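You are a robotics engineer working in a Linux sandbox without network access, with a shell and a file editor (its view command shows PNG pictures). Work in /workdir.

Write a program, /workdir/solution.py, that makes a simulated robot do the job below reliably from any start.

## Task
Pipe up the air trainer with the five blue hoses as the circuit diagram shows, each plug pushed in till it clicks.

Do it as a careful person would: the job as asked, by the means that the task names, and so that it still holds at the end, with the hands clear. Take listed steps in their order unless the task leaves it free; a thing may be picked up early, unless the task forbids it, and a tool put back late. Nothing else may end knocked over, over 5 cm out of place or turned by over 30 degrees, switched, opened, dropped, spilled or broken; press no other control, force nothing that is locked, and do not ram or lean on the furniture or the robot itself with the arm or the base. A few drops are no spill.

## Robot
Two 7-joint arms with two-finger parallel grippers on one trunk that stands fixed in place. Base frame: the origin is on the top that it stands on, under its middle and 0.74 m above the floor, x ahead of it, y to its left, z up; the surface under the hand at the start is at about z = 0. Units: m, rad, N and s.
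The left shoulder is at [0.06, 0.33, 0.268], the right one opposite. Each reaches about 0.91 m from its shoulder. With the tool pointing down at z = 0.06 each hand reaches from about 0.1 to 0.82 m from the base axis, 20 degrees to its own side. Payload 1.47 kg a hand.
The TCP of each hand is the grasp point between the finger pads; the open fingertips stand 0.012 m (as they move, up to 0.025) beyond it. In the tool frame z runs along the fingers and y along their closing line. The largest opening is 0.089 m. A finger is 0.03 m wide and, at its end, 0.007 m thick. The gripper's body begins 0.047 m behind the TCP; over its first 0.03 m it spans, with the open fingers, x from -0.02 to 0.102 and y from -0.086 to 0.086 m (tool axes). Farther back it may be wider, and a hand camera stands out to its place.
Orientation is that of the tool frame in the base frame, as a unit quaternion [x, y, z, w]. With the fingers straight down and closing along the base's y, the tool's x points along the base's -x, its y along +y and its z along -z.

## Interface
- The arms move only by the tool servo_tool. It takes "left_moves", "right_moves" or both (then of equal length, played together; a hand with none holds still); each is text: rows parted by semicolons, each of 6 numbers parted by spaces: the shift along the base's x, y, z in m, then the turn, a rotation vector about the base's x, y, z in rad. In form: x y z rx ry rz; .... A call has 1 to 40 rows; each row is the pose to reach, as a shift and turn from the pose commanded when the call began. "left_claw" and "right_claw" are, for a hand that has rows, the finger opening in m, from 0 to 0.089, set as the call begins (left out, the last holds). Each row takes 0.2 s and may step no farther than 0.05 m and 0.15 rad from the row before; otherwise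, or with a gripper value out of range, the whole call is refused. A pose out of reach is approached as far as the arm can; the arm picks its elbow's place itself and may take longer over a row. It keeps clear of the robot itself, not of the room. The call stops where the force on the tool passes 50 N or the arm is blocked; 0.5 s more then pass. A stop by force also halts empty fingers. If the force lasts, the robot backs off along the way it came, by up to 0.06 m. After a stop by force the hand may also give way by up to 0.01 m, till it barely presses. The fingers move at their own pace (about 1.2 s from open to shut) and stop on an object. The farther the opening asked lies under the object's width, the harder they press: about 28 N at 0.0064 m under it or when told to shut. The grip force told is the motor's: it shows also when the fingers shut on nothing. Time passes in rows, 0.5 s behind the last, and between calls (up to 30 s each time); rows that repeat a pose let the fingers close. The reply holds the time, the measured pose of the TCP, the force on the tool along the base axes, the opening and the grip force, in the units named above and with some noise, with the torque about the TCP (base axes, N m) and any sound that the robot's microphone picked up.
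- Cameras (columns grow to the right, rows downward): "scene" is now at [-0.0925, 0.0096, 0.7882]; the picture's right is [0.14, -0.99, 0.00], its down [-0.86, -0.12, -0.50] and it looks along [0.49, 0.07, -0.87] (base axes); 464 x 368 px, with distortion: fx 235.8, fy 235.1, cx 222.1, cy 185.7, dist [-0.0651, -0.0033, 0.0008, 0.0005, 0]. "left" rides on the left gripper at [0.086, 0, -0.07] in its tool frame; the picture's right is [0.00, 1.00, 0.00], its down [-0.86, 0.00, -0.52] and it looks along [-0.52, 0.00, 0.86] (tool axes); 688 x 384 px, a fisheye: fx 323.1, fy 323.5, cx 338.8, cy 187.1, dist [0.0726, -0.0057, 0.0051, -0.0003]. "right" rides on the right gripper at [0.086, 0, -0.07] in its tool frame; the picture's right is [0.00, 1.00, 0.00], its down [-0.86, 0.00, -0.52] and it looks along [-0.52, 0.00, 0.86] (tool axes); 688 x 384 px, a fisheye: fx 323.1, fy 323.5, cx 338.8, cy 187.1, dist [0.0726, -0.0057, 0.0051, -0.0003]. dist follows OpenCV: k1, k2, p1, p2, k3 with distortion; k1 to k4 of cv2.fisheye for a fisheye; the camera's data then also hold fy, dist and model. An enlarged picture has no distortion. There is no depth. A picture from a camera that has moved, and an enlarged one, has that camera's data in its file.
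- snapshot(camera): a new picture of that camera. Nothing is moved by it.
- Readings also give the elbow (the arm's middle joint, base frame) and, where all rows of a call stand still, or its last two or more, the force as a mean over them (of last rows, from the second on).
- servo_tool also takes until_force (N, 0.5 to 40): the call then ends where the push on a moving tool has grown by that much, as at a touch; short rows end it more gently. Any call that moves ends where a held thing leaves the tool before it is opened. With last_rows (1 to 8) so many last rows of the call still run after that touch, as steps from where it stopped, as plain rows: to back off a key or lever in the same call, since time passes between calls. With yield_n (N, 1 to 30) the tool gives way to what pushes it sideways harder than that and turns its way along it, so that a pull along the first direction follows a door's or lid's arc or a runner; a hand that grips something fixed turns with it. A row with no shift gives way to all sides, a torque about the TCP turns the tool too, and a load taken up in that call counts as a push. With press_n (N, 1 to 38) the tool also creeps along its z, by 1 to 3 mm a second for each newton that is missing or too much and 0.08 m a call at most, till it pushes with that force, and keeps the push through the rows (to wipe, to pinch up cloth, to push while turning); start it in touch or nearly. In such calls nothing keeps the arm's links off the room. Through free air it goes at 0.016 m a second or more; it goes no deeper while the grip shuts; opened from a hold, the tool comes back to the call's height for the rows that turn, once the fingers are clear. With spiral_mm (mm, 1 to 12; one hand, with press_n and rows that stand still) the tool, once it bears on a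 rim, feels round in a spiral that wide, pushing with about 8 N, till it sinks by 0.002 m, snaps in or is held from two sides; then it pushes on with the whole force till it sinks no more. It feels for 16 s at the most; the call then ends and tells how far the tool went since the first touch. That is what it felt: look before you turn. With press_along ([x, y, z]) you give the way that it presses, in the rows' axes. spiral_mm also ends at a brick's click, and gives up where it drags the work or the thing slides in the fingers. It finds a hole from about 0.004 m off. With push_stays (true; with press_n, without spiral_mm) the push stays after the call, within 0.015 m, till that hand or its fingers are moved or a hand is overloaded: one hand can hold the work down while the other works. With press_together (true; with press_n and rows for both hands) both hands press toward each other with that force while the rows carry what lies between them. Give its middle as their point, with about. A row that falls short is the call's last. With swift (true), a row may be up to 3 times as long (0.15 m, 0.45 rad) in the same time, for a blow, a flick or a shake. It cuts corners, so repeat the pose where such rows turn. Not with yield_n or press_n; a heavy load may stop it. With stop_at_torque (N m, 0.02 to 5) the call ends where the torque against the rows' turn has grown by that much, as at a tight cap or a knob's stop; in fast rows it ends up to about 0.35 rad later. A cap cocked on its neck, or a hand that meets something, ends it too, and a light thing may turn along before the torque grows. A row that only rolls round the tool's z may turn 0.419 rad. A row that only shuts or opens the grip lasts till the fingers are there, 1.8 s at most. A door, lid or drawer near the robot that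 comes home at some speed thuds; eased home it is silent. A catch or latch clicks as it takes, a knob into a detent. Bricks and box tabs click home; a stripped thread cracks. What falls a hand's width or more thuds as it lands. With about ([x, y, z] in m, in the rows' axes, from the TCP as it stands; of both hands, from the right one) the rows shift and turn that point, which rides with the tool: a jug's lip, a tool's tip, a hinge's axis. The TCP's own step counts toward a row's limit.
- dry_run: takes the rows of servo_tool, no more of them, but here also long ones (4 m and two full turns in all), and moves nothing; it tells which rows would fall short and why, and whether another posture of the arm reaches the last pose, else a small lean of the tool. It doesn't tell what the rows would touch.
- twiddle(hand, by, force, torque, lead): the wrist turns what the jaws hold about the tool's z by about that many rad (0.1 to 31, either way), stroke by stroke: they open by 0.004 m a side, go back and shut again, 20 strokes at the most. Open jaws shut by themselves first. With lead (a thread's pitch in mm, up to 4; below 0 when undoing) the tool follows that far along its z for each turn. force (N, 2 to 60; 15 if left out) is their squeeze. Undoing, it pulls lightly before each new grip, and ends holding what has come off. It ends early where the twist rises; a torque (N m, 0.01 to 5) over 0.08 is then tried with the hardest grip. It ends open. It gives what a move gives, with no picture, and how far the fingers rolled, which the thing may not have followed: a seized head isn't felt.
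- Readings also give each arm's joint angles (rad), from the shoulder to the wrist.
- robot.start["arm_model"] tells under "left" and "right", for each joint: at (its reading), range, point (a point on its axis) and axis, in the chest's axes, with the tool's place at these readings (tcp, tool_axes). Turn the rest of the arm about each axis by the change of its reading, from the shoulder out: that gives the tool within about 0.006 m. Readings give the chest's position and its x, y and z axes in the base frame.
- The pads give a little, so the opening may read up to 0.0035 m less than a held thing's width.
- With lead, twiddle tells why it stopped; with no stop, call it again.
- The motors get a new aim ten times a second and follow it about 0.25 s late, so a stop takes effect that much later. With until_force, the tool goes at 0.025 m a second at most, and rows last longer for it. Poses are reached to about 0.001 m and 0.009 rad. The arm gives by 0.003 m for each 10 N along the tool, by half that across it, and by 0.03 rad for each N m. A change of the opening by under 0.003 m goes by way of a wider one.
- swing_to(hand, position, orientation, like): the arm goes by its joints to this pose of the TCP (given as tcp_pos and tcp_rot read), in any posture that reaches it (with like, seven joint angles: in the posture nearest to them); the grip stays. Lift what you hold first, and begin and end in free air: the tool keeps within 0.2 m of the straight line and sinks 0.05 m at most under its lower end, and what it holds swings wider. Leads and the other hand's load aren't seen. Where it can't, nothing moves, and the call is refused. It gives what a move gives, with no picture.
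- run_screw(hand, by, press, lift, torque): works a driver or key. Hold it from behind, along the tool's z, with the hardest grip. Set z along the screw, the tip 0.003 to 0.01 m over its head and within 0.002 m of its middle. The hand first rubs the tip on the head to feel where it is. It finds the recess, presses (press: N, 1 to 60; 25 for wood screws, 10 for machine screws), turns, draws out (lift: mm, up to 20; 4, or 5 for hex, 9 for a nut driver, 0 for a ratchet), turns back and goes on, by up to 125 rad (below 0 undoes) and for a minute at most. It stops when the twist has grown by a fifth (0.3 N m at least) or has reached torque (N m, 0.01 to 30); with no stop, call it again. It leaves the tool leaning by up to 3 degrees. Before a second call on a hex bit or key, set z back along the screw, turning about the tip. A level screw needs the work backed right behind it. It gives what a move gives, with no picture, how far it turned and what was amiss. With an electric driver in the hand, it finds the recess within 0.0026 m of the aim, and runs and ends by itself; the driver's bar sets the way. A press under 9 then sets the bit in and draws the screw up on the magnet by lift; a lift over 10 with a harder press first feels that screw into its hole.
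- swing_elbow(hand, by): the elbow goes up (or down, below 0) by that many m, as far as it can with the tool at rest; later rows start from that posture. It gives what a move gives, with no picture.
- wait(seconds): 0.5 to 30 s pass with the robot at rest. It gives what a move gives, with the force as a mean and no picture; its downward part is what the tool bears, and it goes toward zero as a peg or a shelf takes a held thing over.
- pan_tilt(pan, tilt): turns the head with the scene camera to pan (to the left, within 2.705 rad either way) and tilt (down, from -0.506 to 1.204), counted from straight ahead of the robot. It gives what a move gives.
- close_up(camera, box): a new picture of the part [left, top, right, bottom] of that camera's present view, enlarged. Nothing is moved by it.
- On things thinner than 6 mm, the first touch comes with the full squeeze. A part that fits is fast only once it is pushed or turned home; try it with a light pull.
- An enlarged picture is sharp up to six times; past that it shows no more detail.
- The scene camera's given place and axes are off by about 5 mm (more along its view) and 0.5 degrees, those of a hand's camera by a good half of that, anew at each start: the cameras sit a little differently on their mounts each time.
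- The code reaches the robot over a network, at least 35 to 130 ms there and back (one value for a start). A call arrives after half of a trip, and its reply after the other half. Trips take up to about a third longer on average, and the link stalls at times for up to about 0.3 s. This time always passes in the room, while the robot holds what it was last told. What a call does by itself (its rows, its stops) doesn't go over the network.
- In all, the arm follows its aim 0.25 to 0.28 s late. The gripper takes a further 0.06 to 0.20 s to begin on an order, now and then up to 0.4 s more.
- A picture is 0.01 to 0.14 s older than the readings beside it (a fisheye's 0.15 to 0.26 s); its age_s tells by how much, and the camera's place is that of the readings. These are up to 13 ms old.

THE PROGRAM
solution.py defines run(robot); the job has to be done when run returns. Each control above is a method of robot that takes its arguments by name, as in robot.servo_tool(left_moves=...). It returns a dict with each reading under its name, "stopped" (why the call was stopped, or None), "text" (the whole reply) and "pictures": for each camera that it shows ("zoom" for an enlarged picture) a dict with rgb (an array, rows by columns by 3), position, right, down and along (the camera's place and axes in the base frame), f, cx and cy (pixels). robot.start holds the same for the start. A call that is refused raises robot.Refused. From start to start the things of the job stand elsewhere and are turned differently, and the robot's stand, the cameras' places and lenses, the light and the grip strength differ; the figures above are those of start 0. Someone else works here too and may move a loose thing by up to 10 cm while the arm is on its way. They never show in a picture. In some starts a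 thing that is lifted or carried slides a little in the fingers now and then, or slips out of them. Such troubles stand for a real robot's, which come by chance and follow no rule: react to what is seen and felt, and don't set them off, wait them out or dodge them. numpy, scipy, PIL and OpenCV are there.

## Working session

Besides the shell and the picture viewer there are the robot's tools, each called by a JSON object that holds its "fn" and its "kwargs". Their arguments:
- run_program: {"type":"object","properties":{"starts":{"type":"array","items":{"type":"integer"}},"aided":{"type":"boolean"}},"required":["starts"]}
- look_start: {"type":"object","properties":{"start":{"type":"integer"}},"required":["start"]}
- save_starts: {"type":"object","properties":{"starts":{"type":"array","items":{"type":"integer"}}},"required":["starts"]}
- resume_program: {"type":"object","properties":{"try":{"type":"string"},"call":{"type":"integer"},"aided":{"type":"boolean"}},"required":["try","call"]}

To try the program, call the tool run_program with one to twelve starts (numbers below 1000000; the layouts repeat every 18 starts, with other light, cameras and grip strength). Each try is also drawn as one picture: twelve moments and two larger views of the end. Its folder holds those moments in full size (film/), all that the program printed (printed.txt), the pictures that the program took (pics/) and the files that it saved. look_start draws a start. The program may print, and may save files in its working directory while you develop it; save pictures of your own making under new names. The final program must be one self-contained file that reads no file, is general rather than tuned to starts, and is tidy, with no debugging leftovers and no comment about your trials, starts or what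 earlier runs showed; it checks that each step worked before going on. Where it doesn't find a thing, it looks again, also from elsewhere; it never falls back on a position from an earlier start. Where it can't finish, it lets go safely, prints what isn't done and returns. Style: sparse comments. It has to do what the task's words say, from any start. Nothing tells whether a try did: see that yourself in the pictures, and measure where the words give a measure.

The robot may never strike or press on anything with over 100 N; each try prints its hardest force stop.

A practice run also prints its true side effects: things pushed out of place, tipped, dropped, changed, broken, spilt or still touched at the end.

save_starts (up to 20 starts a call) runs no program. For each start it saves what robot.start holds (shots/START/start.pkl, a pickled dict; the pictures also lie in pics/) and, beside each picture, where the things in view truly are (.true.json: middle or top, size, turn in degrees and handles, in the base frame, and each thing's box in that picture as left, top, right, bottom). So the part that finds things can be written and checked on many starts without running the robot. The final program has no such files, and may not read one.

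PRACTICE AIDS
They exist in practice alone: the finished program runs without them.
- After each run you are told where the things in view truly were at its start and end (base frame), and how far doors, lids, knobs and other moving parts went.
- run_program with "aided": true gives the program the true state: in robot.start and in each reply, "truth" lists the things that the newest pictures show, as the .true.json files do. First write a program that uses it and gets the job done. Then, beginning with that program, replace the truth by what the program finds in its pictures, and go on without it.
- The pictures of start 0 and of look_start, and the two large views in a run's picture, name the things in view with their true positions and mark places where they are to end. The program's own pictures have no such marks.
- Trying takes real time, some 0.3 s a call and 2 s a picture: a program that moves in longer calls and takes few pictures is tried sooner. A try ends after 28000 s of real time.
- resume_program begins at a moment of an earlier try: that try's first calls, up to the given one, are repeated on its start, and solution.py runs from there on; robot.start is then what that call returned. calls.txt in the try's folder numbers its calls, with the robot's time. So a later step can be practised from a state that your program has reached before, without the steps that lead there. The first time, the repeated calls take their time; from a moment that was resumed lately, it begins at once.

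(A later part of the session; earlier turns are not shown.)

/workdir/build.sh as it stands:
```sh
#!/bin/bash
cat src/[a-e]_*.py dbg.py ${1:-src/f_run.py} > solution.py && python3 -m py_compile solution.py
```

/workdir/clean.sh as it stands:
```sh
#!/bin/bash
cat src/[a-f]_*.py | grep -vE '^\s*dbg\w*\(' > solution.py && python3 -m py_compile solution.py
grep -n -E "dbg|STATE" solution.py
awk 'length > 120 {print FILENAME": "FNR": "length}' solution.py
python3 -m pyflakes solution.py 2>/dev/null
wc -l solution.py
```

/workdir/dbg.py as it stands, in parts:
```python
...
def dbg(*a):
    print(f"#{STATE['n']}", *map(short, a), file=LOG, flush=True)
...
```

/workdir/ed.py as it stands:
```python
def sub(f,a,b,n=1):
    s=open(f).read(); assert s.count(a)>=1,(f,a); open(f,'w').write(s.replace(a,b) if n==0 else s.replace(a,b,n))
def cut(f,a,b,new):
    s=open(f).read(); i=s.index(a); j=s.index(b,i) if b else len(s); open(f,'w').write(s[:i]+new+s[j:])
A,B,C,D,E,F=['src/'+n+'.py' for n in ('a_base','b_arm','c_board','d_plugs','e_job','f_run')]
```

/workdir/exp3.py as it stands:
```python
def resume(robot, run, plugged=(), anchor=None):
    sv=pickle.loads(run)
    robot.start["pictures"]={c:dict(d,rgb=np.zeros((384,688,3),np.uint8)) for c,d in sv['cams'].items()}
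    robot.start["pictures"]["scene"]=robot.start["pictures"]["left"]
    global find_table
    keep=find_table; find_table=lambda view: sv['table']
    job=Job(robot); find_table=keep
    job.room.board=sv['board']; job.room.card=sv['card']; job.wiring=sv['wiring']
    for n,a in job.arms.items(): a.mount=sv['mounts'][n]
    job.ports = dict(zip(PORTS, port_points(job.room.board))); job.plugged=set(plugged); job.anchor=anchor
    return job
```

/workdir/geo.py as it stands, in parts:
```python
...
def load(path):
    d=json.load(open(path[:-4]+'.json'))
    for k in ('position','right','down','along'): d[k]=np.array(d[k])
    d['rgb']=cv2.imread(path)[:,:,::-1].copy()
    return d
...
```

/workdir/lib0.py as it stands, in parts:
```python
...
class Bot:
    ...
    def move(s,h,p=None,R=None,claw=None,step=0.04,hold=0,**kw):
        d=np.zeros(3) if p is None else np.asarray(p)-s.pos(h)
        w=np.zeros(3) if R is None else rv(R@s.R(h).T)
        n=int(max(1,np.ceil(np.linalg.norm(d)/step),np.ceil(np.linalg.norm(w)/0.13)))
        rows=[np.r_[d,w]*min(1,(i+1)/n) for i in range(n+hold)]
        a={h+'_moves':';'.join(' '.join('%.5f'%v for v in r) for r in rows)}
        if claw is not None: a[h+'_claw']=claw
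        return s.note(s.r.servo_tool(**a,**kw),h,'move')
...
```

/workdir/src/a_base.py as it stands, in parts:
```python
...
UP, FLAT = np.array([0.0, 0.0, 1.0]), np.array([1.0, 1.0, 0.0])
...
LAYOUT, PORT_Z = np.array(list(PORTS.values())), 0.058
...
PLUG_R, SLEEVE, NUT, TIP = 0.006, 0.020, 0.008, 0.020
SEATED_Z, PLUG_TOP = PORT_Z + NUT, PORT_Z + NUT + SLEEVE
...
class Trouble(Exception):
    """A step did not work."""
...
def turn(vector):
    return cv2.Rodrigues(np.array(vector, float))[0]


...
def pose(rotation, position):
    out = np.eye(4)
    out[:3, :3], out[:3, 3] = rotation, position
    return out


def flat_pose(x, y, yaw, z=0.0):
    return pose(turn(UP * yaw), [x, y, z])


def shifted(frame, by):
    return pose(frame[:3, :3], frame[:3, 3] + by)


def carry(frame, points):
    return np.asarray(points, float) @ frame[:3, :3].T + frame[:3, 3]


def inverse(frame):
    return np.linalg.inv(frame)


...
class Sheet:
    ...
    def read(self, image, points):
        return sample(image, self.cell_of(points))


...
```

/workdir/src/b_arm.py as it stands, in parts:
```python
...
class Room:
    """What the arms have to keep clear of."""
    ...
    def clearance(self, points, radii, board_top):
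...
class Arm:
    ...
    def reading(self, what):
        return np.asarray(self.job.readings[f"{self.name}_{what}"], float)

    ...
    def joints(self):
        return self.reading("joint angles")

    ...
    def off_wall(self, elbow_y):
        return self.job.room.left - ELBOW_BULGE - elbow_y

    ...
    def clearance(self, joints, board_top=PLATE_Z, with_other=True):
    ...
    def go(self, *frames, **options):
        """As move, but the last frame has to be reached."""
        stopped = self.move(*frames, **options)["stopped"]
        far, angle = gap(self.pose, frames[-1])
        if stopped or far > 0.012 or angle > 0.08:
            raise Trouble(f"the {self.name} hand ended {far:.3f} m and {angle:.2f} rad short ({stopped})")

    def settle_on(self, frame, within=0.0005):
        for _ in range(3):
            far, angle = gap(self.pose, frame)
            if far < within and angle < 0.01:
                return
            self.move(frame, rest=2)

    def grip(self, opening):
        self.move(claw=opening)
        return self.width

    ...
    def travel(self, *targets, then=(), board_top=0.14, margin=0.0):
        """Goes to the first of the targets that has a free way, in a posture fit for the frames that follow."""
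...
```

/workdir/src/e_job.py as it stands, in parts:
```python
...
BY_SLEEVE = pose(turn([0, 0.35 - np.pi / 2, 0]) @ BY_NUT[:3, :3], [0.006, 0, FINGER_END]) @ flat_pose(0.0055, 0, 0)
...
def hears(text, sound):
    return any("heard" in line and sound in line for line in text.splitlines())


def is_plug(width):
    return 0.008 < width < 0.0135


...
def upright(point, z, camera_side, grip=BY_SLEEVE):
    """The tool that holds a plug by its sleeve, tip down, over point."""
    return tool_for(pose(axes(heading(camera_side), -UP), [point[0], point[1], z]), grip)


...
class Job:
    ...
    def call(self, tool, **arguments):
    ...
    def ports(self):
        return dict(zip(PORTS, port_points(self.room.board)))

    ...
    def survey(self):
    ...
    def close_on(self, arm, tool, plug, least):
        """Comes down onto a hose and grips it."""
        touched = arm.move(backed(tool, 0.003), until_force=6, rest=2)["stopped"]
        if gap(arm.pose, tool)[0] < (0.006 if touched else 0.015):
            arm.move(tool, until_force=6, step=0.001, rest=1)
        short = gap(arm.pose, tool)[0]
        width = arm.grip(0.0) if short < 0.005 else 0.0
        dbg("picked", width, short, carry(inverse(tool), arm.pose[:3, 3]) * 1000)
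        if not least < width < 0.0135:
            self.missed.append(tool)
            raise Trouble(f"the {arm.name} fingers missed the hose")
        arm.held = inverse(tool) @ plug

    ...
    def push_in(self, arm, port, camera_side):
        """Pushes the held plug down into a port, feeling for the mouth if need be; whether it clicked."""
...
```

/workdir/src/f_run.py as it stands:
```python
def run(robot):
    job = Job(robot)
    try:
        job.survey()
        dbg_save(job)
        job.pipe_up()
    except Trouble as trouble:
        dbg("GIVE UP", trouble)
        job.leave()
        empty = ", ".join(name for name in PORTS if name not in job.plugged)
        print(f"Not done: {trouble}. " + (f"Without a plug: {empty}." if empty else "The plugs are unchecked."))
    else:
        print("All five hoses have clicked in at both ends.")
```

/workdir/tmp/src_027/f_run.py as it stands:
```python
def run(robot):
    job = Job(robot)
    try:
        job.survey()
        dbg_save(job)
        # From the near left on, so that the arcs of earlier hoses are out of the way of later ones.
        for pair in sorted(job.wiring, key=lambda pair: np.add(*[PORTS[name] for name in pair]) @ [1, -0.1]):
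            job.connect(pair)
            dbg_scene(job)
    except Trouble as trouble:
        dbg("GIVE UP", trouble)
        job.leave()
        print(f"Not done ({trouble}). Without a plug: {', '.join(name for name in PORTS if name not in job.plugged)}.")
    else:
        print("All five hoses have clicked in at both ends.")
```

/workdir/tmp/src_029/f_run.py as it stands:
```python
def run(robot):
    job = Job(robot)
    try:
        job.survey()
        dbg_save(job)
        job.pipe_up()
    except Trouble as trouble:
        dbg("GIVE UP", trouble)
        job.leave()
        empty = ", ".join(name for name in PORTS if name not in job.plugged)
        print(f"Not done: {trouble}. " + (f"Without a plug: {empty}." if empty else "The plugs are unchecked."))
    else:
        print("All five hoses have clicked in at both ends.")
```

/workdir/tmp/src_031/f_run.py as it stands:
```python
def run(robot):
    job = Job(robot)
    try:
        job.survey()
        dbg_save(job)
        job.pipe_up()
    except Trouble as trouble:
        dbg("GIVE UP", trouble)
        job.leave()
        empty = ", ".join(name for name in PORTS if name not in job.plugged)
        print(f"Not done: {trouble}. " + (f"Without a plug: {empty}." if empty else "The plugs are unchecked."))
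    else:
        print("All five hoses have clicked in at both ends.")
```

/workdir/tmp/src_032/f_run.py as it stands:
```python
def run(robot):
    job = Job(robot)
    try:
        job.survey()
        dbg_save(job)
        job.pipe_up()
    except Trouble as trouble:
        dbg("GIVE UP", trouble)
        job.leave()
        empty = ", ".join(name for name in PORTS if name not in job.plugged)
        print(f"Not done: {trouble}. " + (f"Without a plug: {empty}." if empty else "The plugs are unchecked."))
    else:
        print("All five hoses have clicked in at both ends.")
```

View /workdir/runs/034_start112/film.png

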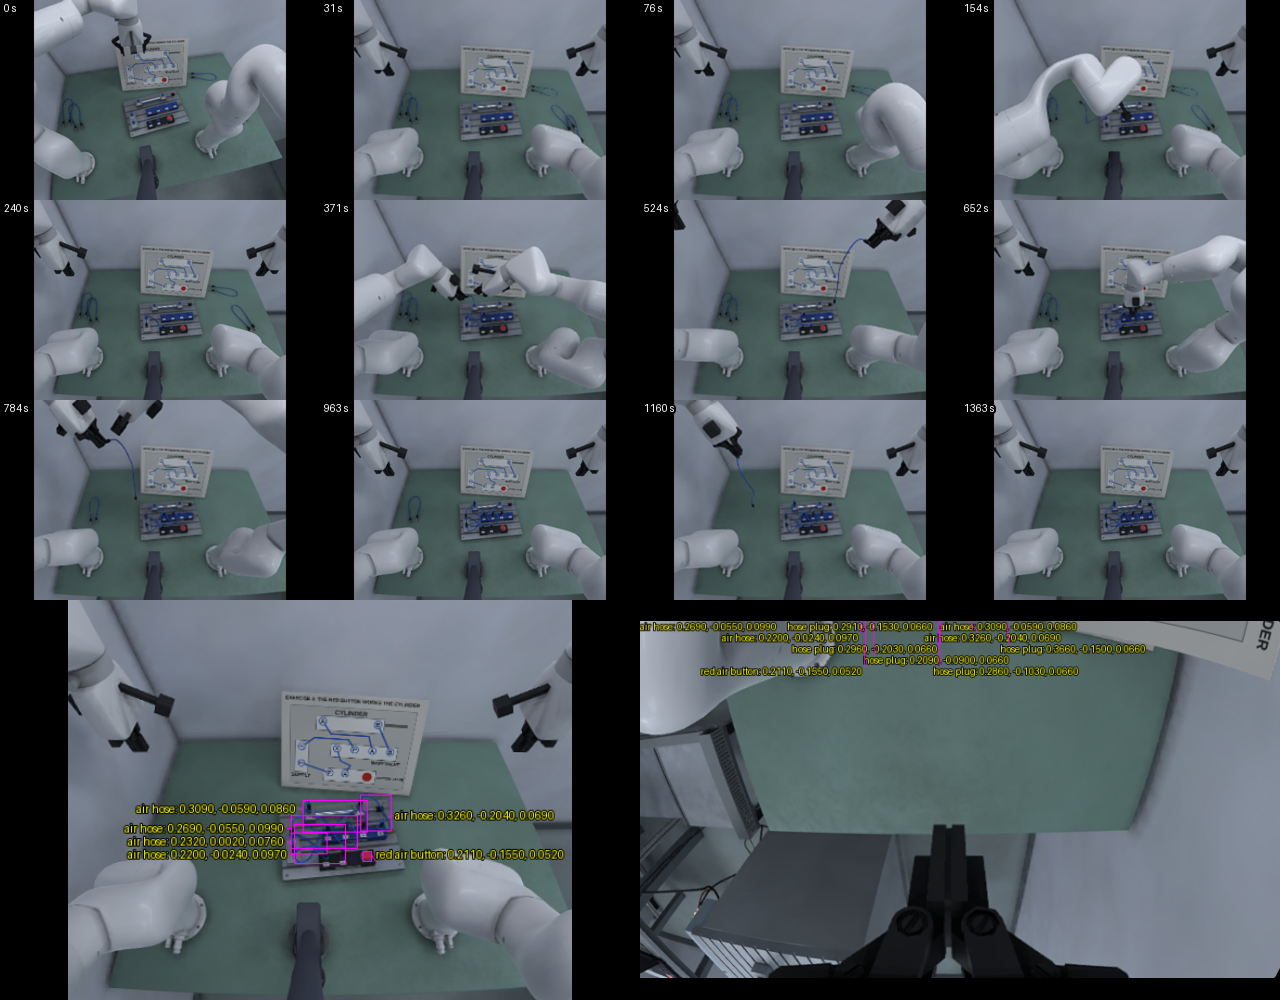

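```bash
cd /workdir; cat mkres.sh; echo ----; cat exp8.py | cut -c1-200 | head -60; ls runs/032_start76 | grep -v hand_; tail -2 runs/034_start112/calls.txt; wc -l runs/034_start112/calls.txt
```

```text
#!/bin/bash
# mkres.sh run exp : builds a resumable solution
python3 -c "
import glob,pickle,json
d=glob.glob('runs/$1*')[0]
sv=pickle.load(open(d+'/survey.pkl','rb'))
sv['cams']={c:json.load(open(d+f'/pics/000_{c}.json')) for c in ('left','right')}
print('SV=',pickle.dumps(sv))" > tmp/sv.py
cat tmp/sv.py exp3.py $2 > tmp/r.py; ./build.sh tmp/r.py
----


def run(robot):
    job = Job(robot)
    for arm in job.arms.values():
        arm.go(shifted(arm.pose, [0, 0, 0.40 - arm.pose[2, 3]]), claw=0.0)
    job.see_table()
    for arm in job.arms.values(): job.park(arm)
    room = job.room
    mid = (room.left + room.right) / 2
    room.board, room.card = flat_pose(room.far - 0.41, mid, 0), flat_pose(room.far - 0.23, mid, 0)
    room.left -= 0.03
    rng = np.random.default_rng(int(abs(robot.start["left_tcp_pos"][0]) * 1e4))
    data = []
    for arm in job.arms.values():
        job.park(arm.other)
        n = 0
        while n < (30 if arm.side > 0 else 12):
            def rnd(): return np.array([rng.uniform(0.2, 0.6), arm.side * rng.uniform(0.05, 0.5), 0])
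            side = rng.uniform(-np.pi, np.pi)
            a = pointing_down(rnd(), rng.uniform(0.08, 0.42), side)
            b = pointing_down(a[:3, 3] if rng.random() < 0.5 else rnd(), rng.uniform(0.08, 0.42), side)
            q = arm.chain.posture(a, rng.choice([0, 0, 0.6, -0.6, 1.1, -1.1, 1.4, -1.4]))
            if q is None or q[1] < -1.2 or q[3] > 3 or arm.clearance(q, 0.12) < 0.03 or not arm.is_free([b], q, 0.03, board_top=0.12): continue
            stops = arm.route(a, q, 0.14)
            if not stops or not arm.follow(stops, a): continue
            n += 1
            for to, step, rest in ((b, rng.choice([0.04, 0.01]), 0), (b, 0.04, 15)):
                q0, p0 = arm.joints, arm.pose
                stopped = arm.move(to, step=step, rest=rest)["stopped"]
                data.append((arm.name, q0, p0, to, step, rest, arm.joints, arm.reading("elbow"), stopped))
    pickle.dump((data, robot.start["arm_model"], robot.start["chest axes"], robot.start["chest position"]), open("drift.pkl", "wb"))
calls.txt
film.png
log.txt
printed.txt
solution.py
survey.pkl
671 1357.0 s snapshot
672 1362.9 s swing_to
672 runs/034_start112/calls.txt
```

```bash
cd /workdir; cat exp3.py | cut -c1-220; python3 - <<'EOF'
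import pickle
d=pickle.load(open('runs/032_start76/survey.pkl','rb')); print(d['board'],d['table'])
EOF
```

```text
def resume(robot, run, plugged=(), anchor=None):
    sv=pickle.loads(run)
    robot.start["pictures"]={c:dict(d,rgb=np.zeros((384,688,3),np.uint8)) for c,d in sv['cams'].items()}
    robot.start["pictures"]["scene"]=robot.start["pictures"]["left"]
    global find_table
    keep=find_table; find_table=lambda view: sv['table']
    job=Job(robot); find_table=keep
    job.room.board=sv['board']; job.room.card=sv['card']; job.wiring=sv['wiring']
    for n,a in job.arms.items(): a.mount=sv['mounts'][n]
    job.ports = dict(zip(PORTS, port_points(job.room.board))); job.plugged=set(plugged); job.anchor=anchor
    return job
[[ 0.99475781 -0.10225898  0.          0.28426375]
 [ 0.10225898  0.99475781  0.         -0.08753588]
 [ 0.          0.          1.          0.        ]
 [ 0.          0.          0.          1.        ]] [np.float64(-0.12600000000000006), np.float64(0.6579999999999999), np.float64(-0.6920000000000001), np.float64(0.47200000000000003)]
```

```bash
cd /workdir; cat > exp9.py <<'EOF'


def run(robot):
    job = Job(robot)
    room = job.room = Room([-0.126, 0.658, -0.692, 0.48])
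    room.board, room.card = flat_pose(0.2842, -0.0878, 0.1024), flat_pose(0.457, -0.118, -0.087)
    arm, port = job.arms["left"], job.ports["supply P1"]

    def tell(what, reply=None):
        force = job.call("wait", seconds=0.5)["left_ft_force"]
        truth = job.call("snapshot", camera="left").get("truth") or []
        things = truth["things"] if isinstance(truth, dict) else truth
        near = [(t["centre"], t.get("tilt")) for t in things if t["name"] == "hose plug" and np.linalg.norm((t["centre"] - port)[:2]) < 0.02]
        print(what, round(arm.pose[2, 3], 4), force, round(arm.width, 4), near, reply and [l for l in reply["text"].split("\n") if "heard" in l])

    side = 0.5 + np.pi
    above, seated = upright(port, 0.19, side), upright(port, SEATED_Z + 0.002, side)
    arm.travel(above, then=[seated])
    arm.grip(0.03)
    tell("above")
    tell("down", arm.move(shifted(seated, UP * 0.003), until_force=6, rest=2))
    arm.settle_on(seated)
    tell("grip", arm.move(claw=0.0))
    tell("push", arm.move(shifted(arm.pose, -UP * 0.01), until_force=16, step=0.001))
    for i in range(14):
        reply = arm.move(shifted(arm.pose, UP * 0.0015), rest=1)
        tell("pull", reply)
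        if hears(reply["text"], "pop"):
            break
    for i in range(14):
        reply = arm.move(shifted(arm.pose, -UP * 0.0015), rest=1)
        tell("back", reply)
        if hears(reply["text"], "snap"):
            break
    tell("open", arm.move(claw=0.03))
EOF
./build.sh exp9.py
```

```text
(no output)
```

{"fn": "resume_program", "kwargs": {"try": "034_start112", "call": 672, "aided": true}}

```text
start 112: the program ran to its end; ended at 1412 s after 60 calls; force stops 0; side effects: ac hose is still touched; ac hose is still touched; picture: runs/035_start112/film.png
truly, at the start (base frame, m): air hose middle [0.408, 0.445, 0.003]; hose plug middle [0.308, 0.419, 0.006], turned -83.0 degrees; hose plug middle [0.304, 0.456, 0.006], turned -86.0 degrees; air hose middle [0.366, 0.394, 0.004]; hose plug middle [0.274, 0.344, 0.006], turned 109.0 degrees; hose plug middle [0.263, 0.378, 0.006], turned -69.0 degrees; air hose middle [0.234, -0.582, 0.004]; hose plug middle [0.14, -0.611, 0.006], turned 112.0 degrees; hose plug middle [0.127, -0.578, 0.006], turned -68.0 degrees; air hose middle [0.314, -0.533, 0.003]; hose plug middle [0.226, -0.59, 0.006], turned 114.0 degrees; hose plug middle [0.212, -0.557, 0.006], turned -67.0 degrees; air hose middle [0.491, -0.488, 0.003]; hose plug middle [0.5, -0.384, 0.006], turned -15.0 degrees; hose plug middle [0.535, -0.393, 0.006], turned 165.0 degrees; circuit diagram middle [0.551, -0.126, 0.133], turned -95.0 degrees
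truly, at the end (base frame, m): air hose middle [0.36, -0.232, 0.047]; hose plug middle [0.291, -0.152, 0.066], turned 112.0 degrees; hose plug middle [0.365, -0.387, 0.006], turned -9.0 degrees; air hose middle [0.447, 0.325, 0.004]; hose plug middle [0.342, 0.274, 0.006], turned 129.0 degrees; air hose middle [0.235, 0.001, 0.072]; hose plug middle [0.205, -0.045, 0.066], turned -140.0 degrees; hose plug middle [0.221, 0.042, 0.066], turned 45.0 degrees; air hose middle [0.276, 0.071, 0.067]; hose plug middle [0.351, 0.204, 0.005], turned 155.0 degrees; hose plug middle [0.281, -0.053, 0.066], turned 86.0 degrees; air hose middle [0.273, -0.045, 0.076]; hose plug middle [0.271, 0.047, 0.067], turned 30.0 degrees; hose plug middle [0.286, -0.103, 0.066], turned 129.0 degrees; air trainer middle [0.284, -0.088, 0.029], turned -84.0 degrees; red air button middle [0.211, -0.155, 0.052], slid to -0.0 (shut 0.0, open 0.003)
truly, parts that move: red air button slides from 0 (shut) to 3 (open) mm: -0 at the start, -0 to -0 on the way, -0 at the end
above 0.2206 [0.2, -0.6, 0.3] 0.0302 [([0.271, 0.047, 0.067], 1)] None
down 0.1034 [0.0, -1.2, 2.1] 0.0302 [([0.271, 0.047, 0.067], 0)] []
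grip 0.0987 [0.9, -0.3, 1.2] 0.0107 [([0.271, 0.047, 0.067], 0)] []
push 0.0982 [0.9, -2.1, -0.8] 0.0107 [([0.271, 0.047, 0.066], 0)] []
pull 0.0982 [3.3, -3.7, -4.2] 0.0103 [([0.271, 0.047, 0.066], 1)] []
pull 0.0983 [2.7, -5.2, -8.4] 0.0103 [([0.271, 0.047, 0.066], 1)] []
pull 0.0995 [2.3, -6.1, -8.8] 0.0108 [([0.271, 0.047, 0.067], 1)] []
pull 0.1013 [1.6, -4.5, -9.5] 0.0108 [([0.271, 0.047, 0.069], 1)] []
pull 0.1047 [0.4, -3.1, -3.2] 0.0108 [([0.271, 0.047, 0.073], 1)] []
pull 0.1075 [0.4, -0.9, -1.5] 0.0108 [([0.271, 0.047, 0.075], 1)] ['heard: pop']
back 0.1069 [-0.5, -0.9, 2.9] 0.0104 [([0.271, 0.047, 0.075], 1)] []
back 0.1064 [0.0, 0.3, 5.5] 0.0104 [([0.271, 0.047, 0.074], 1)] []
back 0.1045 [-0.8, -1.7, 4.8] 0.0104 [([0.271, 0.047, 0.072], 1)] []
back 0.1038 [-1.7, 0.8, 5.2] 0.0104 [([0.271, 0.047, 0.072], 1)] []
back 0.1031 [-1.6, 2.0, 8.4] 0.0104 [([0.271, 0.047, 0.071], 0)] []
back 0.1024 [-2.6, 0.4, 11.2] 0.0104 [([0.271, 0.047, 0.07], 0)] []
back 0.1006 [-3.0, -0.4, 9.0] 0.0104 [([0.271, 0.047, 0.069], 0)] []
back 0.0991 [-1.5, -0.3, 8.4] 0.0104 [([0.271, 0.047, 0.067], 0)] ['heard: snap']
open 0.0992 [-0.2, 0.4, -0.1] 0.0304 [([0.271, 0.047, 0.067], 1)] []
```

```bash
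cd /workdir; cat > exp10.py <<'EOF'


def run(robot):
    job = Job(robot)
    room = job.room = Room([-0.126, 0.658, -0.692, 0.48])
    room.board, room.card = flat_pose(0.2842, -0.0878, 0.1024), flat_pose(0.457, -0.118, -0.087)
    arm, port = job.arms["left"], job.ports["supply P1"]

    def z():
        truth = job.call("snapshot", camera="left").get("truth") or []
        things = truth["things"] if isinstance(truth, dict) else truth
        near = [t["centre"][2] for t in things if t["name"] == "hose plug" and np.linalg.norm((t["centre"] - port)[:2]) < 0.02]
        return round(near[0] * 1000) if near else None

    def state():
        return f"{z()} est{(arm.pose @ arm.held)[2, 3] * 1000:.1f} F{arm.reading('ft_force').round(0).astype(int).tolist()}"

    def seat_a():
        arm.move(shifted(arm.pose, -UP * 0.008), until_force=12, step=0.002)

    def seat_b():
        arm.move(rest=4, press_n=20, press_along=[0, 0, -1])

    def seat_c():
        job.call("wait", seconds=0.5)
        arm.move(shifted(arm.pose, arm.reading("ft_force") * FLAT * 0.0001), rest=1)
        arm.move(shifted(arm.pose, -UP * 0.008), until_force=16, step=0.002)

    side = 0.5 + np.pi
    above, seated = upright(port, 0.19, side), upright(port, SEATED_Z, side)
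    arm.travel(above, then=[seated])
    arm.grip(0.024)
    arm.move(shifted(seated, UP * 0.003), until_force=6, rest=2)
    errors = [(0, 0, 0), (1.3, 0, 0), (-1.3, 0, 0), (0, 1.3, 0), (0, -1.3, 0), (0, 0, 0.06), (0, 0, -0.06), (1, 1, 0.05), (-1, -1, 0.05)]
    for dy, dz, pitch in errors:
        for seat in (seat_a, seat_b, seat_c):
            arm.settle_on(seated)
            arm.grip(0.0)
            held = inverse(arm.pose) @ seated @ BY_SLEEVE
            arm.move(shifted(arm.pose, UP * 0.024), step=0.005)
            now = z()
            if now is None or not is_plug(arm.width):
                print("lost", now, arm.width)
                return
            slip = (arm.pose @ held)[2, 3] - now / 1000
            arm.held = held @ pose(turn([0, pitch, 0]), [slip, dy / 1000, dz / 1000])
            hover = upright(port, PORT_Z + TIP + 0.008, side, arm.held)
            arm.go(hover, rest=2)
            arm.settle_on(hover)
            ok = job.push_in(arm, port, side)
            one = state()
            seat()
            two = state()
            arm.grip(0.024)
            print(dy, dz, pitch, seat.__name__[-1], ok, one, "|", two, "|", z())
EOF
./build.sh exp10.py
```

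```text
(no output)
```

{"fn": "resume_program", "kwargs": {"try": "034_start112", "call": 672, "aided": true}}

```text
start 112: the program ran to its end; ended at 1854 s after 428 calls; force stops 0; side effects: ac hose is still touched; picture: runs/036_start112/film.png
truly, at the start (base frame, m): air hose middle [0.408, 0.445, 0.003]; hose plug middle [0.308, 0.419, 0.006], turned -83.0 degrees; hose plug middle [0.304, 0.456, 0.006], turned -86.0 degrees; air hose middle [0.366, 0.394, 0.004]; hose plug middle [0.274, 0.344, 0.006], turned 109.0 degrees; hose plug middle [0.263, 0.378, 0.006], turned -69.0 degrees; air hose middle [0.234, -0.582, 0.004]; hose plug middle [0.14, -0.611, 0.006], turned 112.0 degrees; hose plug middle [0.127, -0.578, 0.006], turned -68.0 degrees; air hose middle [0.314, -0.533, 0.003]; hose plug middle [0.226, -0.59, 0.006], turned 114.0 degrees; hose plug middle [0.212, -0.557, 0.006], turned -67.0 degrees; air hose middle [0.491, -0.488, 0.003]; hose plug middle [0.5, -0.384, 0.006], turned -15.0 degrees; hose plug middle [0.535, -0.393, 0.006], turned 165.0 degrees; circuit diagram middle [0.551, -0.126, 0.133], turned -95.0 degrees
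truly, at the end (base frame, m): air hose middle [0.361, -0.232, 0.047]; hose plug middle [0.291, -0.152, 0.066], turned 113.0 degrees; hose plug middle [0.365, -0.388, 0.006], turned -10.0 degrees; air hose middle [0.447, 0.325, 0.004]; hose plug middle [0.342, 0.274, 0.006], turned 129.0 degrees; hose plug middle [0.414, 0.225, 0.006], turned -39.0 degrees; air hose middle [0.231, -0.005, 0.071]; hose plug middle [0.205, -0.045, 0.066], turned -141.0 degrees; hose plug middle [0.221, 0.042, 0.066], turned 44.0 degrees; air hose middle [0.278, 0.066, 0.047]; hose plug middle [0.35, 0.208, 0.005], turned -26.0 degrees; hose plug middle [0.281, -0.053, 0.066], turned 86.0 degrees; air hose middle [0.279, -0.041, 0.076]; hose plug middle [0.271, 0.047, 0.066], turned 29.0 degrees; hose plug middle [0.286, -0.103, 0.066], turned 128.0 degrees; air trainer middle [0.284, -0.088, 0.029], turned -84.0 degrees
truly, parts that move: red air button slides from 0 (shut) to 3 (open) mm: -0 at the start, -0 to -0 on the way, -0 at the end
0 0 0 a True 67 est67.5 F[3, -3, -8] | 66 est66.5 F[0, -3, 0] | 66
0 0 0 b True 66 est66.2 F[0, 0, 1] | 66 est66.0 F[-2, 6, 20] | 66
0 0 0 c True 66 est66.2 F[0, -2, 1] | 66 est66.4 F[0, -1, -1] | 66
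1.3 0 0 a True 66 est66.2 F[3, 0, 0] | 66 est66.2 F[2, 1, 1] | 66
1.3 0 0 b True 66 est66.5 F[0, 2, 0] | 66 est66.4 F[-1, 8, 17] | 66
1.3 0 0 c True 66 est65.9 F[3, 0, 0] | 66 est65.9 F[0, 0, 1] | 66
-1.3 0 0 a True 66 est66.7 F[-1, 1, 0] | 66 est66.7 F[0, 0, 1] | 66
-1.3 0 0 b True 66 est66.2 F[-1, 0, 2] | 66 est66.1 F[-4, 6, 19] | 66
-1.3 0 0 c True 66 est66.0 F[0, 1, 1] | 66 est66.0 F[-1, 0, 0] | 66
0 1.3 0 a True 66 est65.6 F[0, 0, 1] | 66 est65.6 F[-1, 1, 0] | 66
0 1.3 0 b True 66 est66.2 F[0, 0, 1] | 66 est66.1 F[-6, 6, 19] | 66
0 1.3 0 c True 66 est65.9 F[-1, -1, 0] | 66 est66.0 F[0, 1, 1] | 66
0 -1.3 0 a True 66 est65.7 F[0, -1, 1] | 66 est65.7 F[0, 1, 1] | 66
0 -1.3 0 b True 66 est65.9 F[2, 0, 0] | 66 est65.8 F[2, 5, 17] | 66
0 -1.3 0 c True 66 est65.9 F[1, 0, 1] | 66 est66.0 F[0, 0, 1] | 66
0 0 0.06 a True 66 est66.7 F[0, 0, 1] | 66 est66.6 F[2, 0, -1] | 66
0 0 0.06 b True 66 est66.2 F[-2, 1, 1] | 66 est66.1 F[-5, 8, 18] | 66
0 0 0.06 c True 66 est66.2 F[-2, 0, 2] | 66 est66.1 F[-1, 1, 1] | 66
0 0 -0.06 a True 66 est66.7 F[0, 1, 1] | 66 est66.7 F[1, -3, 0] | 66
0 0 -0.06 b True 66 est65.7 F[-1, 0, 2] | 66 est65.6 F[-5, 7, 18] | 66
0 0 -0.06 c True 68 est67.8 F[3, -3, -6] | 66 est66.5 F[0, 0, 1] | 66
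1 1 0.05 a True 66 est66.6 F[0, 1, 1] | 66 est66.6 F[1, 1, 1] | 66
1 1 0.05 b True 66 est66.4 F[1, -2, 0] | 66 est66.5 F[-3, 4, 18] | 66
1 1 0.05 c True 66 est66.2 F[1, -3, 1] | 66 est66.2 F[2, -2, -1] | 66
-1 -1 0.05 a True 66 est65.7 F[0, 0, 1] | 66 est65.7 F[1, -1, 0] | 66
-1 -1 0.05 b True 66 est65.8 F[0, 1, 0] | 66 est65.4 F[-4, 8, 19] | 66
-1 -1 0.05 c True 66 est65.9 F[-1, 0, 1] | 66 est65.9 F[-1, 2, 1] | 66
```

```bash
cd /workdir; for f in runs/032_*/log.txt; do echo -n "${f:9:8} "; grep -E "^#[0-9]+ insert" $f | sed -E 's/.*(left|right) \[\S+ \S+ ([-0-9]+\.?[0-9]?)[0-9]*\] .*Q.*/\2/' | xargs; done
python3 - <<'EOF'
s=open('exp10.py').read()
i=s.index('    def seat_b'); 
s=s[:i]+'''    def seat_b():
        arm.move(rest=4, press_n=16, press_along=[0, 0, -1])

    def seat_c():
        arm.move(rest=4, press_n=20, press_along=[0, 0, -1])

    side = 0.5 + np.pi
    above, seated = upright(port, 0.19, side), upright(port, SEATED_Z, side)
    arm.travel(above, then=[seated])
    arm.grip(0.024)
    arm.move(shifted(seated, UP * 0.003), until_force=6, rest=2)
    rng = np.random.default_rng(1)
    for k in range(10):
        off = np.array([*rng.uniform(-0.001, 0.001, 2), 0.004 + 0.0002 * k])
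        for seat in (seat_a, seat_b, seat_c):
            arm.settle_on(seated)
            arm.grip(0.0)
            arm.held = inverse(arm.pose) @ seated @ BY_SLEEVE
            arm.move(shifted(arm.pose, off), step=0.005)
            one = state()
            t = job.readings["time_s"]
            seat()
            two = f"{job.readings['time_s'] - t:.1f}s F{arm.reading('ft_force')[2]:.0f}"
            arm.grip(0.024)
            print(k, seat.__name__[-1], one, "|", two, "|", state())
            if seat is seat_a:
                arm.grip(0.0)
                seat_c()
                arm.grip(0.024)
'''
open('exp11.py','w').write(s)
EOF
./build.sh exp11.py
```

```text
start66/ 7.3 8.0 8.3 6.6 7.8 6.2 7.6 3.6 6.8 9.2
start67/ 7.9 5.2 8.8 8.7 9.2 8.3 8.1 2.5 8.3 7.2
start68/ 8.3 8.4 7.8 8.0 7.5 7.2 7.8 8.0 7.8 8.4
start69/ 7.9 2.3 8.1 7.8 8.1 7.9 7.6 7.6 8.1 8.0
start70/ 8.6 8.0 7.9 8.3 8.1 8.8 7.9 7.3 8.3 8.3
start71/ 7.8 7.7 7.8 7.9 7.5 7.1 8.1 7.6 8.6 7.6
start75/ 8.0 5.3 8.6 1.0 8.6 0.2 7.8 4.4 8.5 5.0
start76/ 7.6 8.1 7.6 8.4 7.3 8.1 7.5 4.2 8.6
start77/ 7.6 6.6 7.8 7.3 6.9 6.6 7.6 4.5 7.5 3.7
start79/ 7.3 7.0 7.5 8.5 6.8 7.9 7.2 7.5 7.6 7.3
start80/ 7.3 7.6 8.5 8.8 7.7 7.5 8.0 9.0 7.3 4.2
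start82/ 7.2 8.0 8.7 8.9 6.5 5.4 7.2 7.6 7.6 8.2
```

{"fn": "resume_program", "kwargs": {"try": "034_start112", "call": 672, "aided": true}}

```text
start 112: the program ran to its end; ended at 1679 s after 297 calls; force stops 0; side effects: ac hose is still touched; picture: runs/037_start112/film.png
truly, at the start (base frame, m): air hose middle [0.408, 0.445, 0.003]; hose plug middle [0.308, 0.419, 0.006], turned -83.0 degrees; hose plug middle [0.304, 0.456, 0.006], turned -86.0 degrees; air hose middle [0.366, 0.394, 0.004]; hose plug middle [0.274, 0.344, 0.006], turned 109.0 degrees; hose plug middle [0.263, 0.378, 0.006], turned -69.0 degrees; air hose middle [0.234, -0.582, 0.004]; hose plug middle [0.14, -0.611, 0.006], turned 112.0 degrees; hose plug middle [0.127, -0.578, 0.006], turned -68.0 degrees; air hose middle [0.314, -0.533, 0.003]; hose plug middle [0.226, -0.59, 0.006], turned 114.0 degrees; hose plug middle [0.212, -0.557, 0.006], turned -67.0 degrees; air hose middle [0.491, -0.488, 0.003]; hose plug middle [0.5, -0.384, 0.006], turned -15.0 degrees; hose plug middle [0.535, -0.393, 0.006], turned 165.0 degrees; circuit diagram middle [0.551, -0.126, 0.133], turned -95.0 degrees
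truly, at the end (base frame, m): air hose middle [0.36, -0.232, 0.047]; hose plug middle [0.291, -0.152, 0.066], turned 113.0 degrees; hose plug middle [0.365, -0.388, 0.006], turned -10.0 degrees; air hose middle [0.447, 0.325, 0.004]; hose plug middle [0.342, 0.274, 0.006], turned 129.0 degrees; air hose middle [0.231, -0.005, 0.071]; hose plug middle [0.205, -0.045, 0.066], turned -141.0 degrees; hose plug middle [0.221, 0.042, 0.066], turned 44.0 degrees; air hose middle [0.277, 0.066, 0.047]; hose plug middle [0.349, 0.208, 0.005], turned -26.0 degrees; hose plug middle [0.281, -0.053, 0.066], turned 86.0 degrees; air hose middle [0.278, -0.041, 0.075]; hose plug middle [0.271, 0.047, 0.066], turned 29.0 degrees; hose plug middle [0.286, -0.103, 0.066], turned 129.0 degrees; air trainer middle [0.284, -0.088, 0.029], turned -84.0 degrees; red air button middle [0.211, -0.155, 0.052], slid to -0.0 (shut 0.0, open 0.003)
truly, parts that move: red air button slides from 0 (shut) to 3 (open) mm: -0 at the start, -0 to -0 on the way, -0 at the end
0 a 67 est66.4 F[0, -4, -9] | 2.0s F-0 | 66 est65.8 F[0, 0, 2]
0 b 67 est66.8 F[3, -5, -10] | 1.7s F14 | 66 est65.6 F[0, 0, 0]
0 c 66 est66.0 F[-1, -2, 2] | 1.7s F19 | 66 est65.9 F[0, 1, 0]
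1 a 67 est67.4 F[3, -4, -9] | 2.1s F-1 | 66 est66.0 F[0, 0, 1]
1 b 68 est68.2 F[3, -4, -9] | 1.7s F16 | 66 est65.9 F[0, -1, 0]
1 c 66 est66.0 F[5, -5, -7] | 1.6s F20 | 66 est65.8 F[1, 0, 0]
2 a 67 est66.9 F[2, -3, -10] | 2.0s F1 | 66 est66.4 F[0, 0, 0]
2 b 67 est66.8 F[2, -4, -9] | 1.6s F16 | 66 est65.8 F[0, 0, 0]
2 c 67 est66.6 F[0, -3, -10] | 1.6s F18 | 66 est66.2 F[0, -1, 0]
3 a 67 est66.8 F[-1, -4, -9] | 1.8s F9 | 66 est66.0 F[0, 0, 0]
3 b 67 est66.4 F[0, -4, -9] | 1.6s F15 | 66 est65.8 F[0, -1, 0]
3 c 67 est66.7 F[1, -3, -9] | 1.6s F18 | 66 est65.7 F[0, 0, 0]
4 a 68 est68.1 F[4, -2, -9] | 2.0s F10 | 66 est66.4 F[0, 1, 0]
4 b 68 est67.7 F[1, 0, -10] | 1.6s F17 | 66 est65.9 F[0, 1, -1]
4 c 69 est68.5 F[3, -3, -9] | 1.6s F21 | 66 est65.9 F[0, 0, 0]
5 a 67 est66.9 F[0, -4, -9] | 2.1s F1 | 66 est66.1 F[0, 1, 0]
5 b 66 est66.4 F[2, -4, -9] | 1.6s F14 | 66 est66.3 F[0, 0, 0]
5 c 68 est67.9 F[0, -3, -10] | 1.6s F21 | 66 est66.0 F[0, 0, 0]
6 a 68 est68.1 F[6, -4, -9] | 2.0s F9 | 67 est66.9 F[-1, -1, 1]
6 b 67 est67.4 F[3, -4, -10] | 1.7s F13 | 66 est65.9 F[-1, -1, 0]
6 c 68 est67.8 F[2, -4, -9] | 1.7s F20 | 66 est65.8 F[0, 0, 0]
7 a 68 est68.1 F[4, -4, -9] | 1.9s F9 | 66 est66.3 F[-1, 0, 0]
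7 b 69 est68.8 F[2, -4, -9] | 1.7s F17 | 66 est65.8 F[0, 0, 0]
7 c 68 est68.2 F[5, -4, -9] | 1.7s F21 | 66 est66.1 F[0, 0, 0]
8 a 69 est68.7 F[3, -3, -9] | 1.8s F9 | 68 est67.5 F[0, 0, 0]
8 b 68 est68.0 F[3, 0, -8] | 1.7s F15 | 66 est66.0 F[1, 1, 0]
8 c 67 est67.5 F[6, -5, -9] | 1.6s F18 | 66 est65.9 F[0, 0, 0]
9 a 68 est67.9 F[4, -3, -9] | 1.9s F9 | 67 est67.0 F[0, -1, 0]
9 b 71 est70.7 F[1, -2, -5] | 1.7s F17 | 66 est65.6 F[0, 0, 1]
9 c 68 est67.9 F[4, -3, -9] | 1.7s F22 | 66 est65.8 F[0, 0, 1]
```

```bash
cd /workdir; python3 - <<'EOF'
exec(open('ed.py').read())
sub(E,'''                arm.move(shifted(arm.pose, -UP * 0.008), until_force=12, step=0.002)
''','''                # A hand that gives way after a stop can draw the plug up a little.
                arm.move(rest=4, press_n=16, press_along=[0, 0, -1])
''')
EOF
./clean.sh; grep -B4 "missed the hose" runs/03[12]_*/log.txt | grep -E "pick|pinch|stopped" | sed -E 's/runs\///; s/\/log.txt//' | cut -c1-190 | head -40; echo; grep -hE "scan left|pinch Loose left|pick left|lane" runs/032_start76/log.txt runs/031_start58/log.txt | cut -c1-220 | head -40
```

```text
1759 solution.py
031_start59-#169 pinch Loose right [0.2859 -0.5912 0.0248] [0. 0. -1.] 0.25 0.1668
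031_start59-#172     servo_tool 346.9 stopped in row 3 (right hand): the force on the tool changed by as muc ()
031_start59-#172 picked 0. 0.0074 [0.0601 0.3595 -7.4]
031_start61-#1857 pinch Strand left [0.2368 0.0764 0.0779] [0. 0. -1.] 1.8602 0.1211
031_start61-#1862 picked 0. 0.0023 [0.2494 1.4734 -1.6302]
031_start62-#423 pinch Loose left [0.3095 0.4917 0.0248] [0. 0. -1.] 0.15 0.1767
031_start62-#426 picked 0. 0.0065 [-0.6951 0.3059 -6.5]
031_start64-#403 pick left [0.2971 0.56] (([0.297 0.56], 137.4614, False))
031_start64-#404     servo_tool 783.7 stopped in row 1 (left hand): the force on the tool changed by as much ()
031_start64-#404 picked 0. 0.0585 [0.5726 -1.6682 -58.5]
031_start65-#394 pick left [0.5041 0.3144] (([0.5038 0.3129], 13.9131, False))
031_start65-#395 picked 0. 0.0063 [-1.8278 -3.1236 -5.2]
032_start76-#692 pinch Loose right [0.3434 -0.3158 0.0248] [0. 0. -1.] 1.2 0.0742
032_start76-#695     servo_tool 1588.4 stopped in row 4 (right hand): the force on the tool changed by as muc ()
032_start76-#696     servo_tool 1589.9 stopped in row 4 (right hand): the force on the tool changed by as muc ()
032_start76-#697 picked 0. 0.0045 [-0.0497 -1.314 -4.3]
032_start80-#440 pinch Loose left [0.3162 0.483 0.0248] [0. 0. -1.] 0.05 0.1965
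032_start80-#443     servo_tool 985. stopped in row 4 (left hand): the force on the tool changed by as much ()
032_start80-#444     servo_tool 987.1 stopped in row 8 (left hand): the force on the tool changed by as much ()
032_start80-#445 picked 0. 0.0043 [-2.9595 -1.5138 -3.2]

#41 scan left 276 (([0.3041 0.4558], -177, 69, 0), ([0.275 0.344], -161, 70, 0), ([0.2634 0.3775], -160, 70, 0), ([0.3083 0.4193], -178, 69, 0))
#94 pick left [0.3922 0.2222] (([0.3931 0.223], 71.295, False))
#133 scan left 274 (([0.3046 0.4562], -177, 69, 0), ([0.264 0.3782], -160, 70, 0), ([0.2753 0.3447], -161, 70, 0), ([0.3088 0.4198], -179, 69, 0))
#182 pick left [0.2844 0.2016] (([0.2845 0.2007], 102.3765, False))
#221 scan left 278 (([0.3044 0.4568], -176, 69, 0), ([0.3079 0.4201], -177, 69, 0), ([0.2713 0.3558], -167, 70, 1), ([0.2632 0.3784], -159, 70, 1))
#235 lane [0.32 -0.4475 0.] 0. 0.09
#295 pick left [0.4807 0.193] (([0.4814 0.1937], 36.3801, False))
#338 scan left 280 (([0.304 0.4563], -175, 69, 0), ([0.2636 0.3781], -159, 70, 1), ([0.3082 0.4198], -177, 59, 1), ([0.2713 0.3556], -167, 70, 1))
#338 pinch Loose left [0.4804 0.4457 0.0291] [0.0227 0.5222 -0.8525] 3.35 0.1997
#355 scan left 271 (([0.304 0.4559], -176, 69, 0), ([0.3079 0.4197], -178, 69, 0), ([0.2712 0.3553], -167, 70, 1), ([0.2629 0.3776], -160, 70, 1))
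#355 pinch Loose left [0.4785 0.4395 0.0291] [0.1424 0.5029 -0.8525] 3.4 0.2046
#364 lane [0.47 0.2425 0.] 210. 0.09
#377 scan left 286 (([0.5157 0.2425], 29, 70, 0), ([0.5213 0.1838], 13, 70, 0), ([0.2674 0.3779], -170, 69, 1), ([0.2738 0.3547], -174, 69, 0))
#381 pick left [0.5157 0.2425] (([0.5171 0.243], 28.6573, False))
#482 scan left 149 (([0.2738 0.3553], -174, 69, 1), ([0.2674 0.3783], -169, 69, 1))
#482 pinch Loose left [0.436 0.4017 0.0248] [0. 0. -1.] 0.15 0.1767
#492 lane [0.35 0.2425 0.] 210. 0.09
#505 scan left 80 (([0.3235 0.2695], 66, 9, 0), ([0.2865 0.2945], 48, 40, 0))
#509 pick left [0.3235 0.2695] (([0.3238 0.2685], 63.847, False))
#36 scan left 308 (([0.304 0.4573], -177, 69, 0), ([0.2629 0.379], -160, 70, 0), ([0.2746 0.3455], -161, 70, 0), ([0.3082 0.4208], -179, 69, 0))
#87 pick left [0.4066 0.2218] (([0.4064 0.221], 51.6363, False))
#123 scan left 316 (([0.263 0.3787], -160, 70, 0), ([0.3041 0.4566], -177, 69, 0), ([0.2746 0.3449], -161, 70, 0), ([0.3081 0.4202], -178, 69, 0))
#172 pick left [0.3111 0.2044] (([0.3106 0.203], 89.8116, False))
#209 scan left 302 (([0.3041 0.4574], -176, 69, 0), ([0.2628 0.3793], -160, 70, 0), ([0.2742 0.3458], -162, 70, 0), ([0.308 0.421], -178, 69, 0))
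#221 lane [0.53 -0.4779 0.] 150. 0.09
#280 pick left [0.4795 0.1794] (([0.4801 0.1801], 26.6797, False))
#321 scan left 317 (([0.2632 0.3788], -160, 70, 0), ([0.3047 0.4568], -176, 69, 0), ([0.275 0.345], -161, 70, 0), ([0.3084 0.4202], -179, 59, 0))
#325 pick left [0.3084 0.4202] (([0.308 0.4196], -177.3951, False))
#408 scan left 150 (([0.2754 0.3366], -152, 36, 0), ([0.2587 0.3699], -164, 36, 0))
#408 pinch Loose left [0.4057 0.4108 0.0248] [0. 0. -1.] 1.4 0.152
#416 lane [0.53 0.3021 0.] 210. 0.09
#427 scan left 282 ()
#430 scan left 322 ()
#433 scan left 279 ()
#511 lane [0.53 0.2421 0.] 150. 0.09
#527 scan left 134 (([0.304 0.423], 116, 70, 0), ([0.4769 0.2087], -15, 69, 0))
#531 pick left [0.4769 0.2087] (([0.4796 0.2068], -15.4302, False))
```

```bash
cd /workdir; python3 - <<'EOF'
exec(open('ed.py').read())
sub(E,'''raise Trouble(f"the {arm.name} fingers missed the hose")''','''raise Trouble(f"the {arm.name} fingers missed the hose at {np.round(tool[:2, 3], 2)}")''')
sub(E,'''dbg("picked", width, short, carry(inverse(tool), arm.pose[:3, 3]) * 1000)''','''dbg("picked", width, short, (arm.pose - tool)[:3, 3] * 1000, "F", arm.reading("ft_force"), arm.reading("torque"), "wall", arm.off_wall(arm.reading("elbow")[1]), "clear", arm.clearance(arm.joints), "Q", arm.joints.round(2))''')
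EOF
./build.sh
```

```text
(no output)
```

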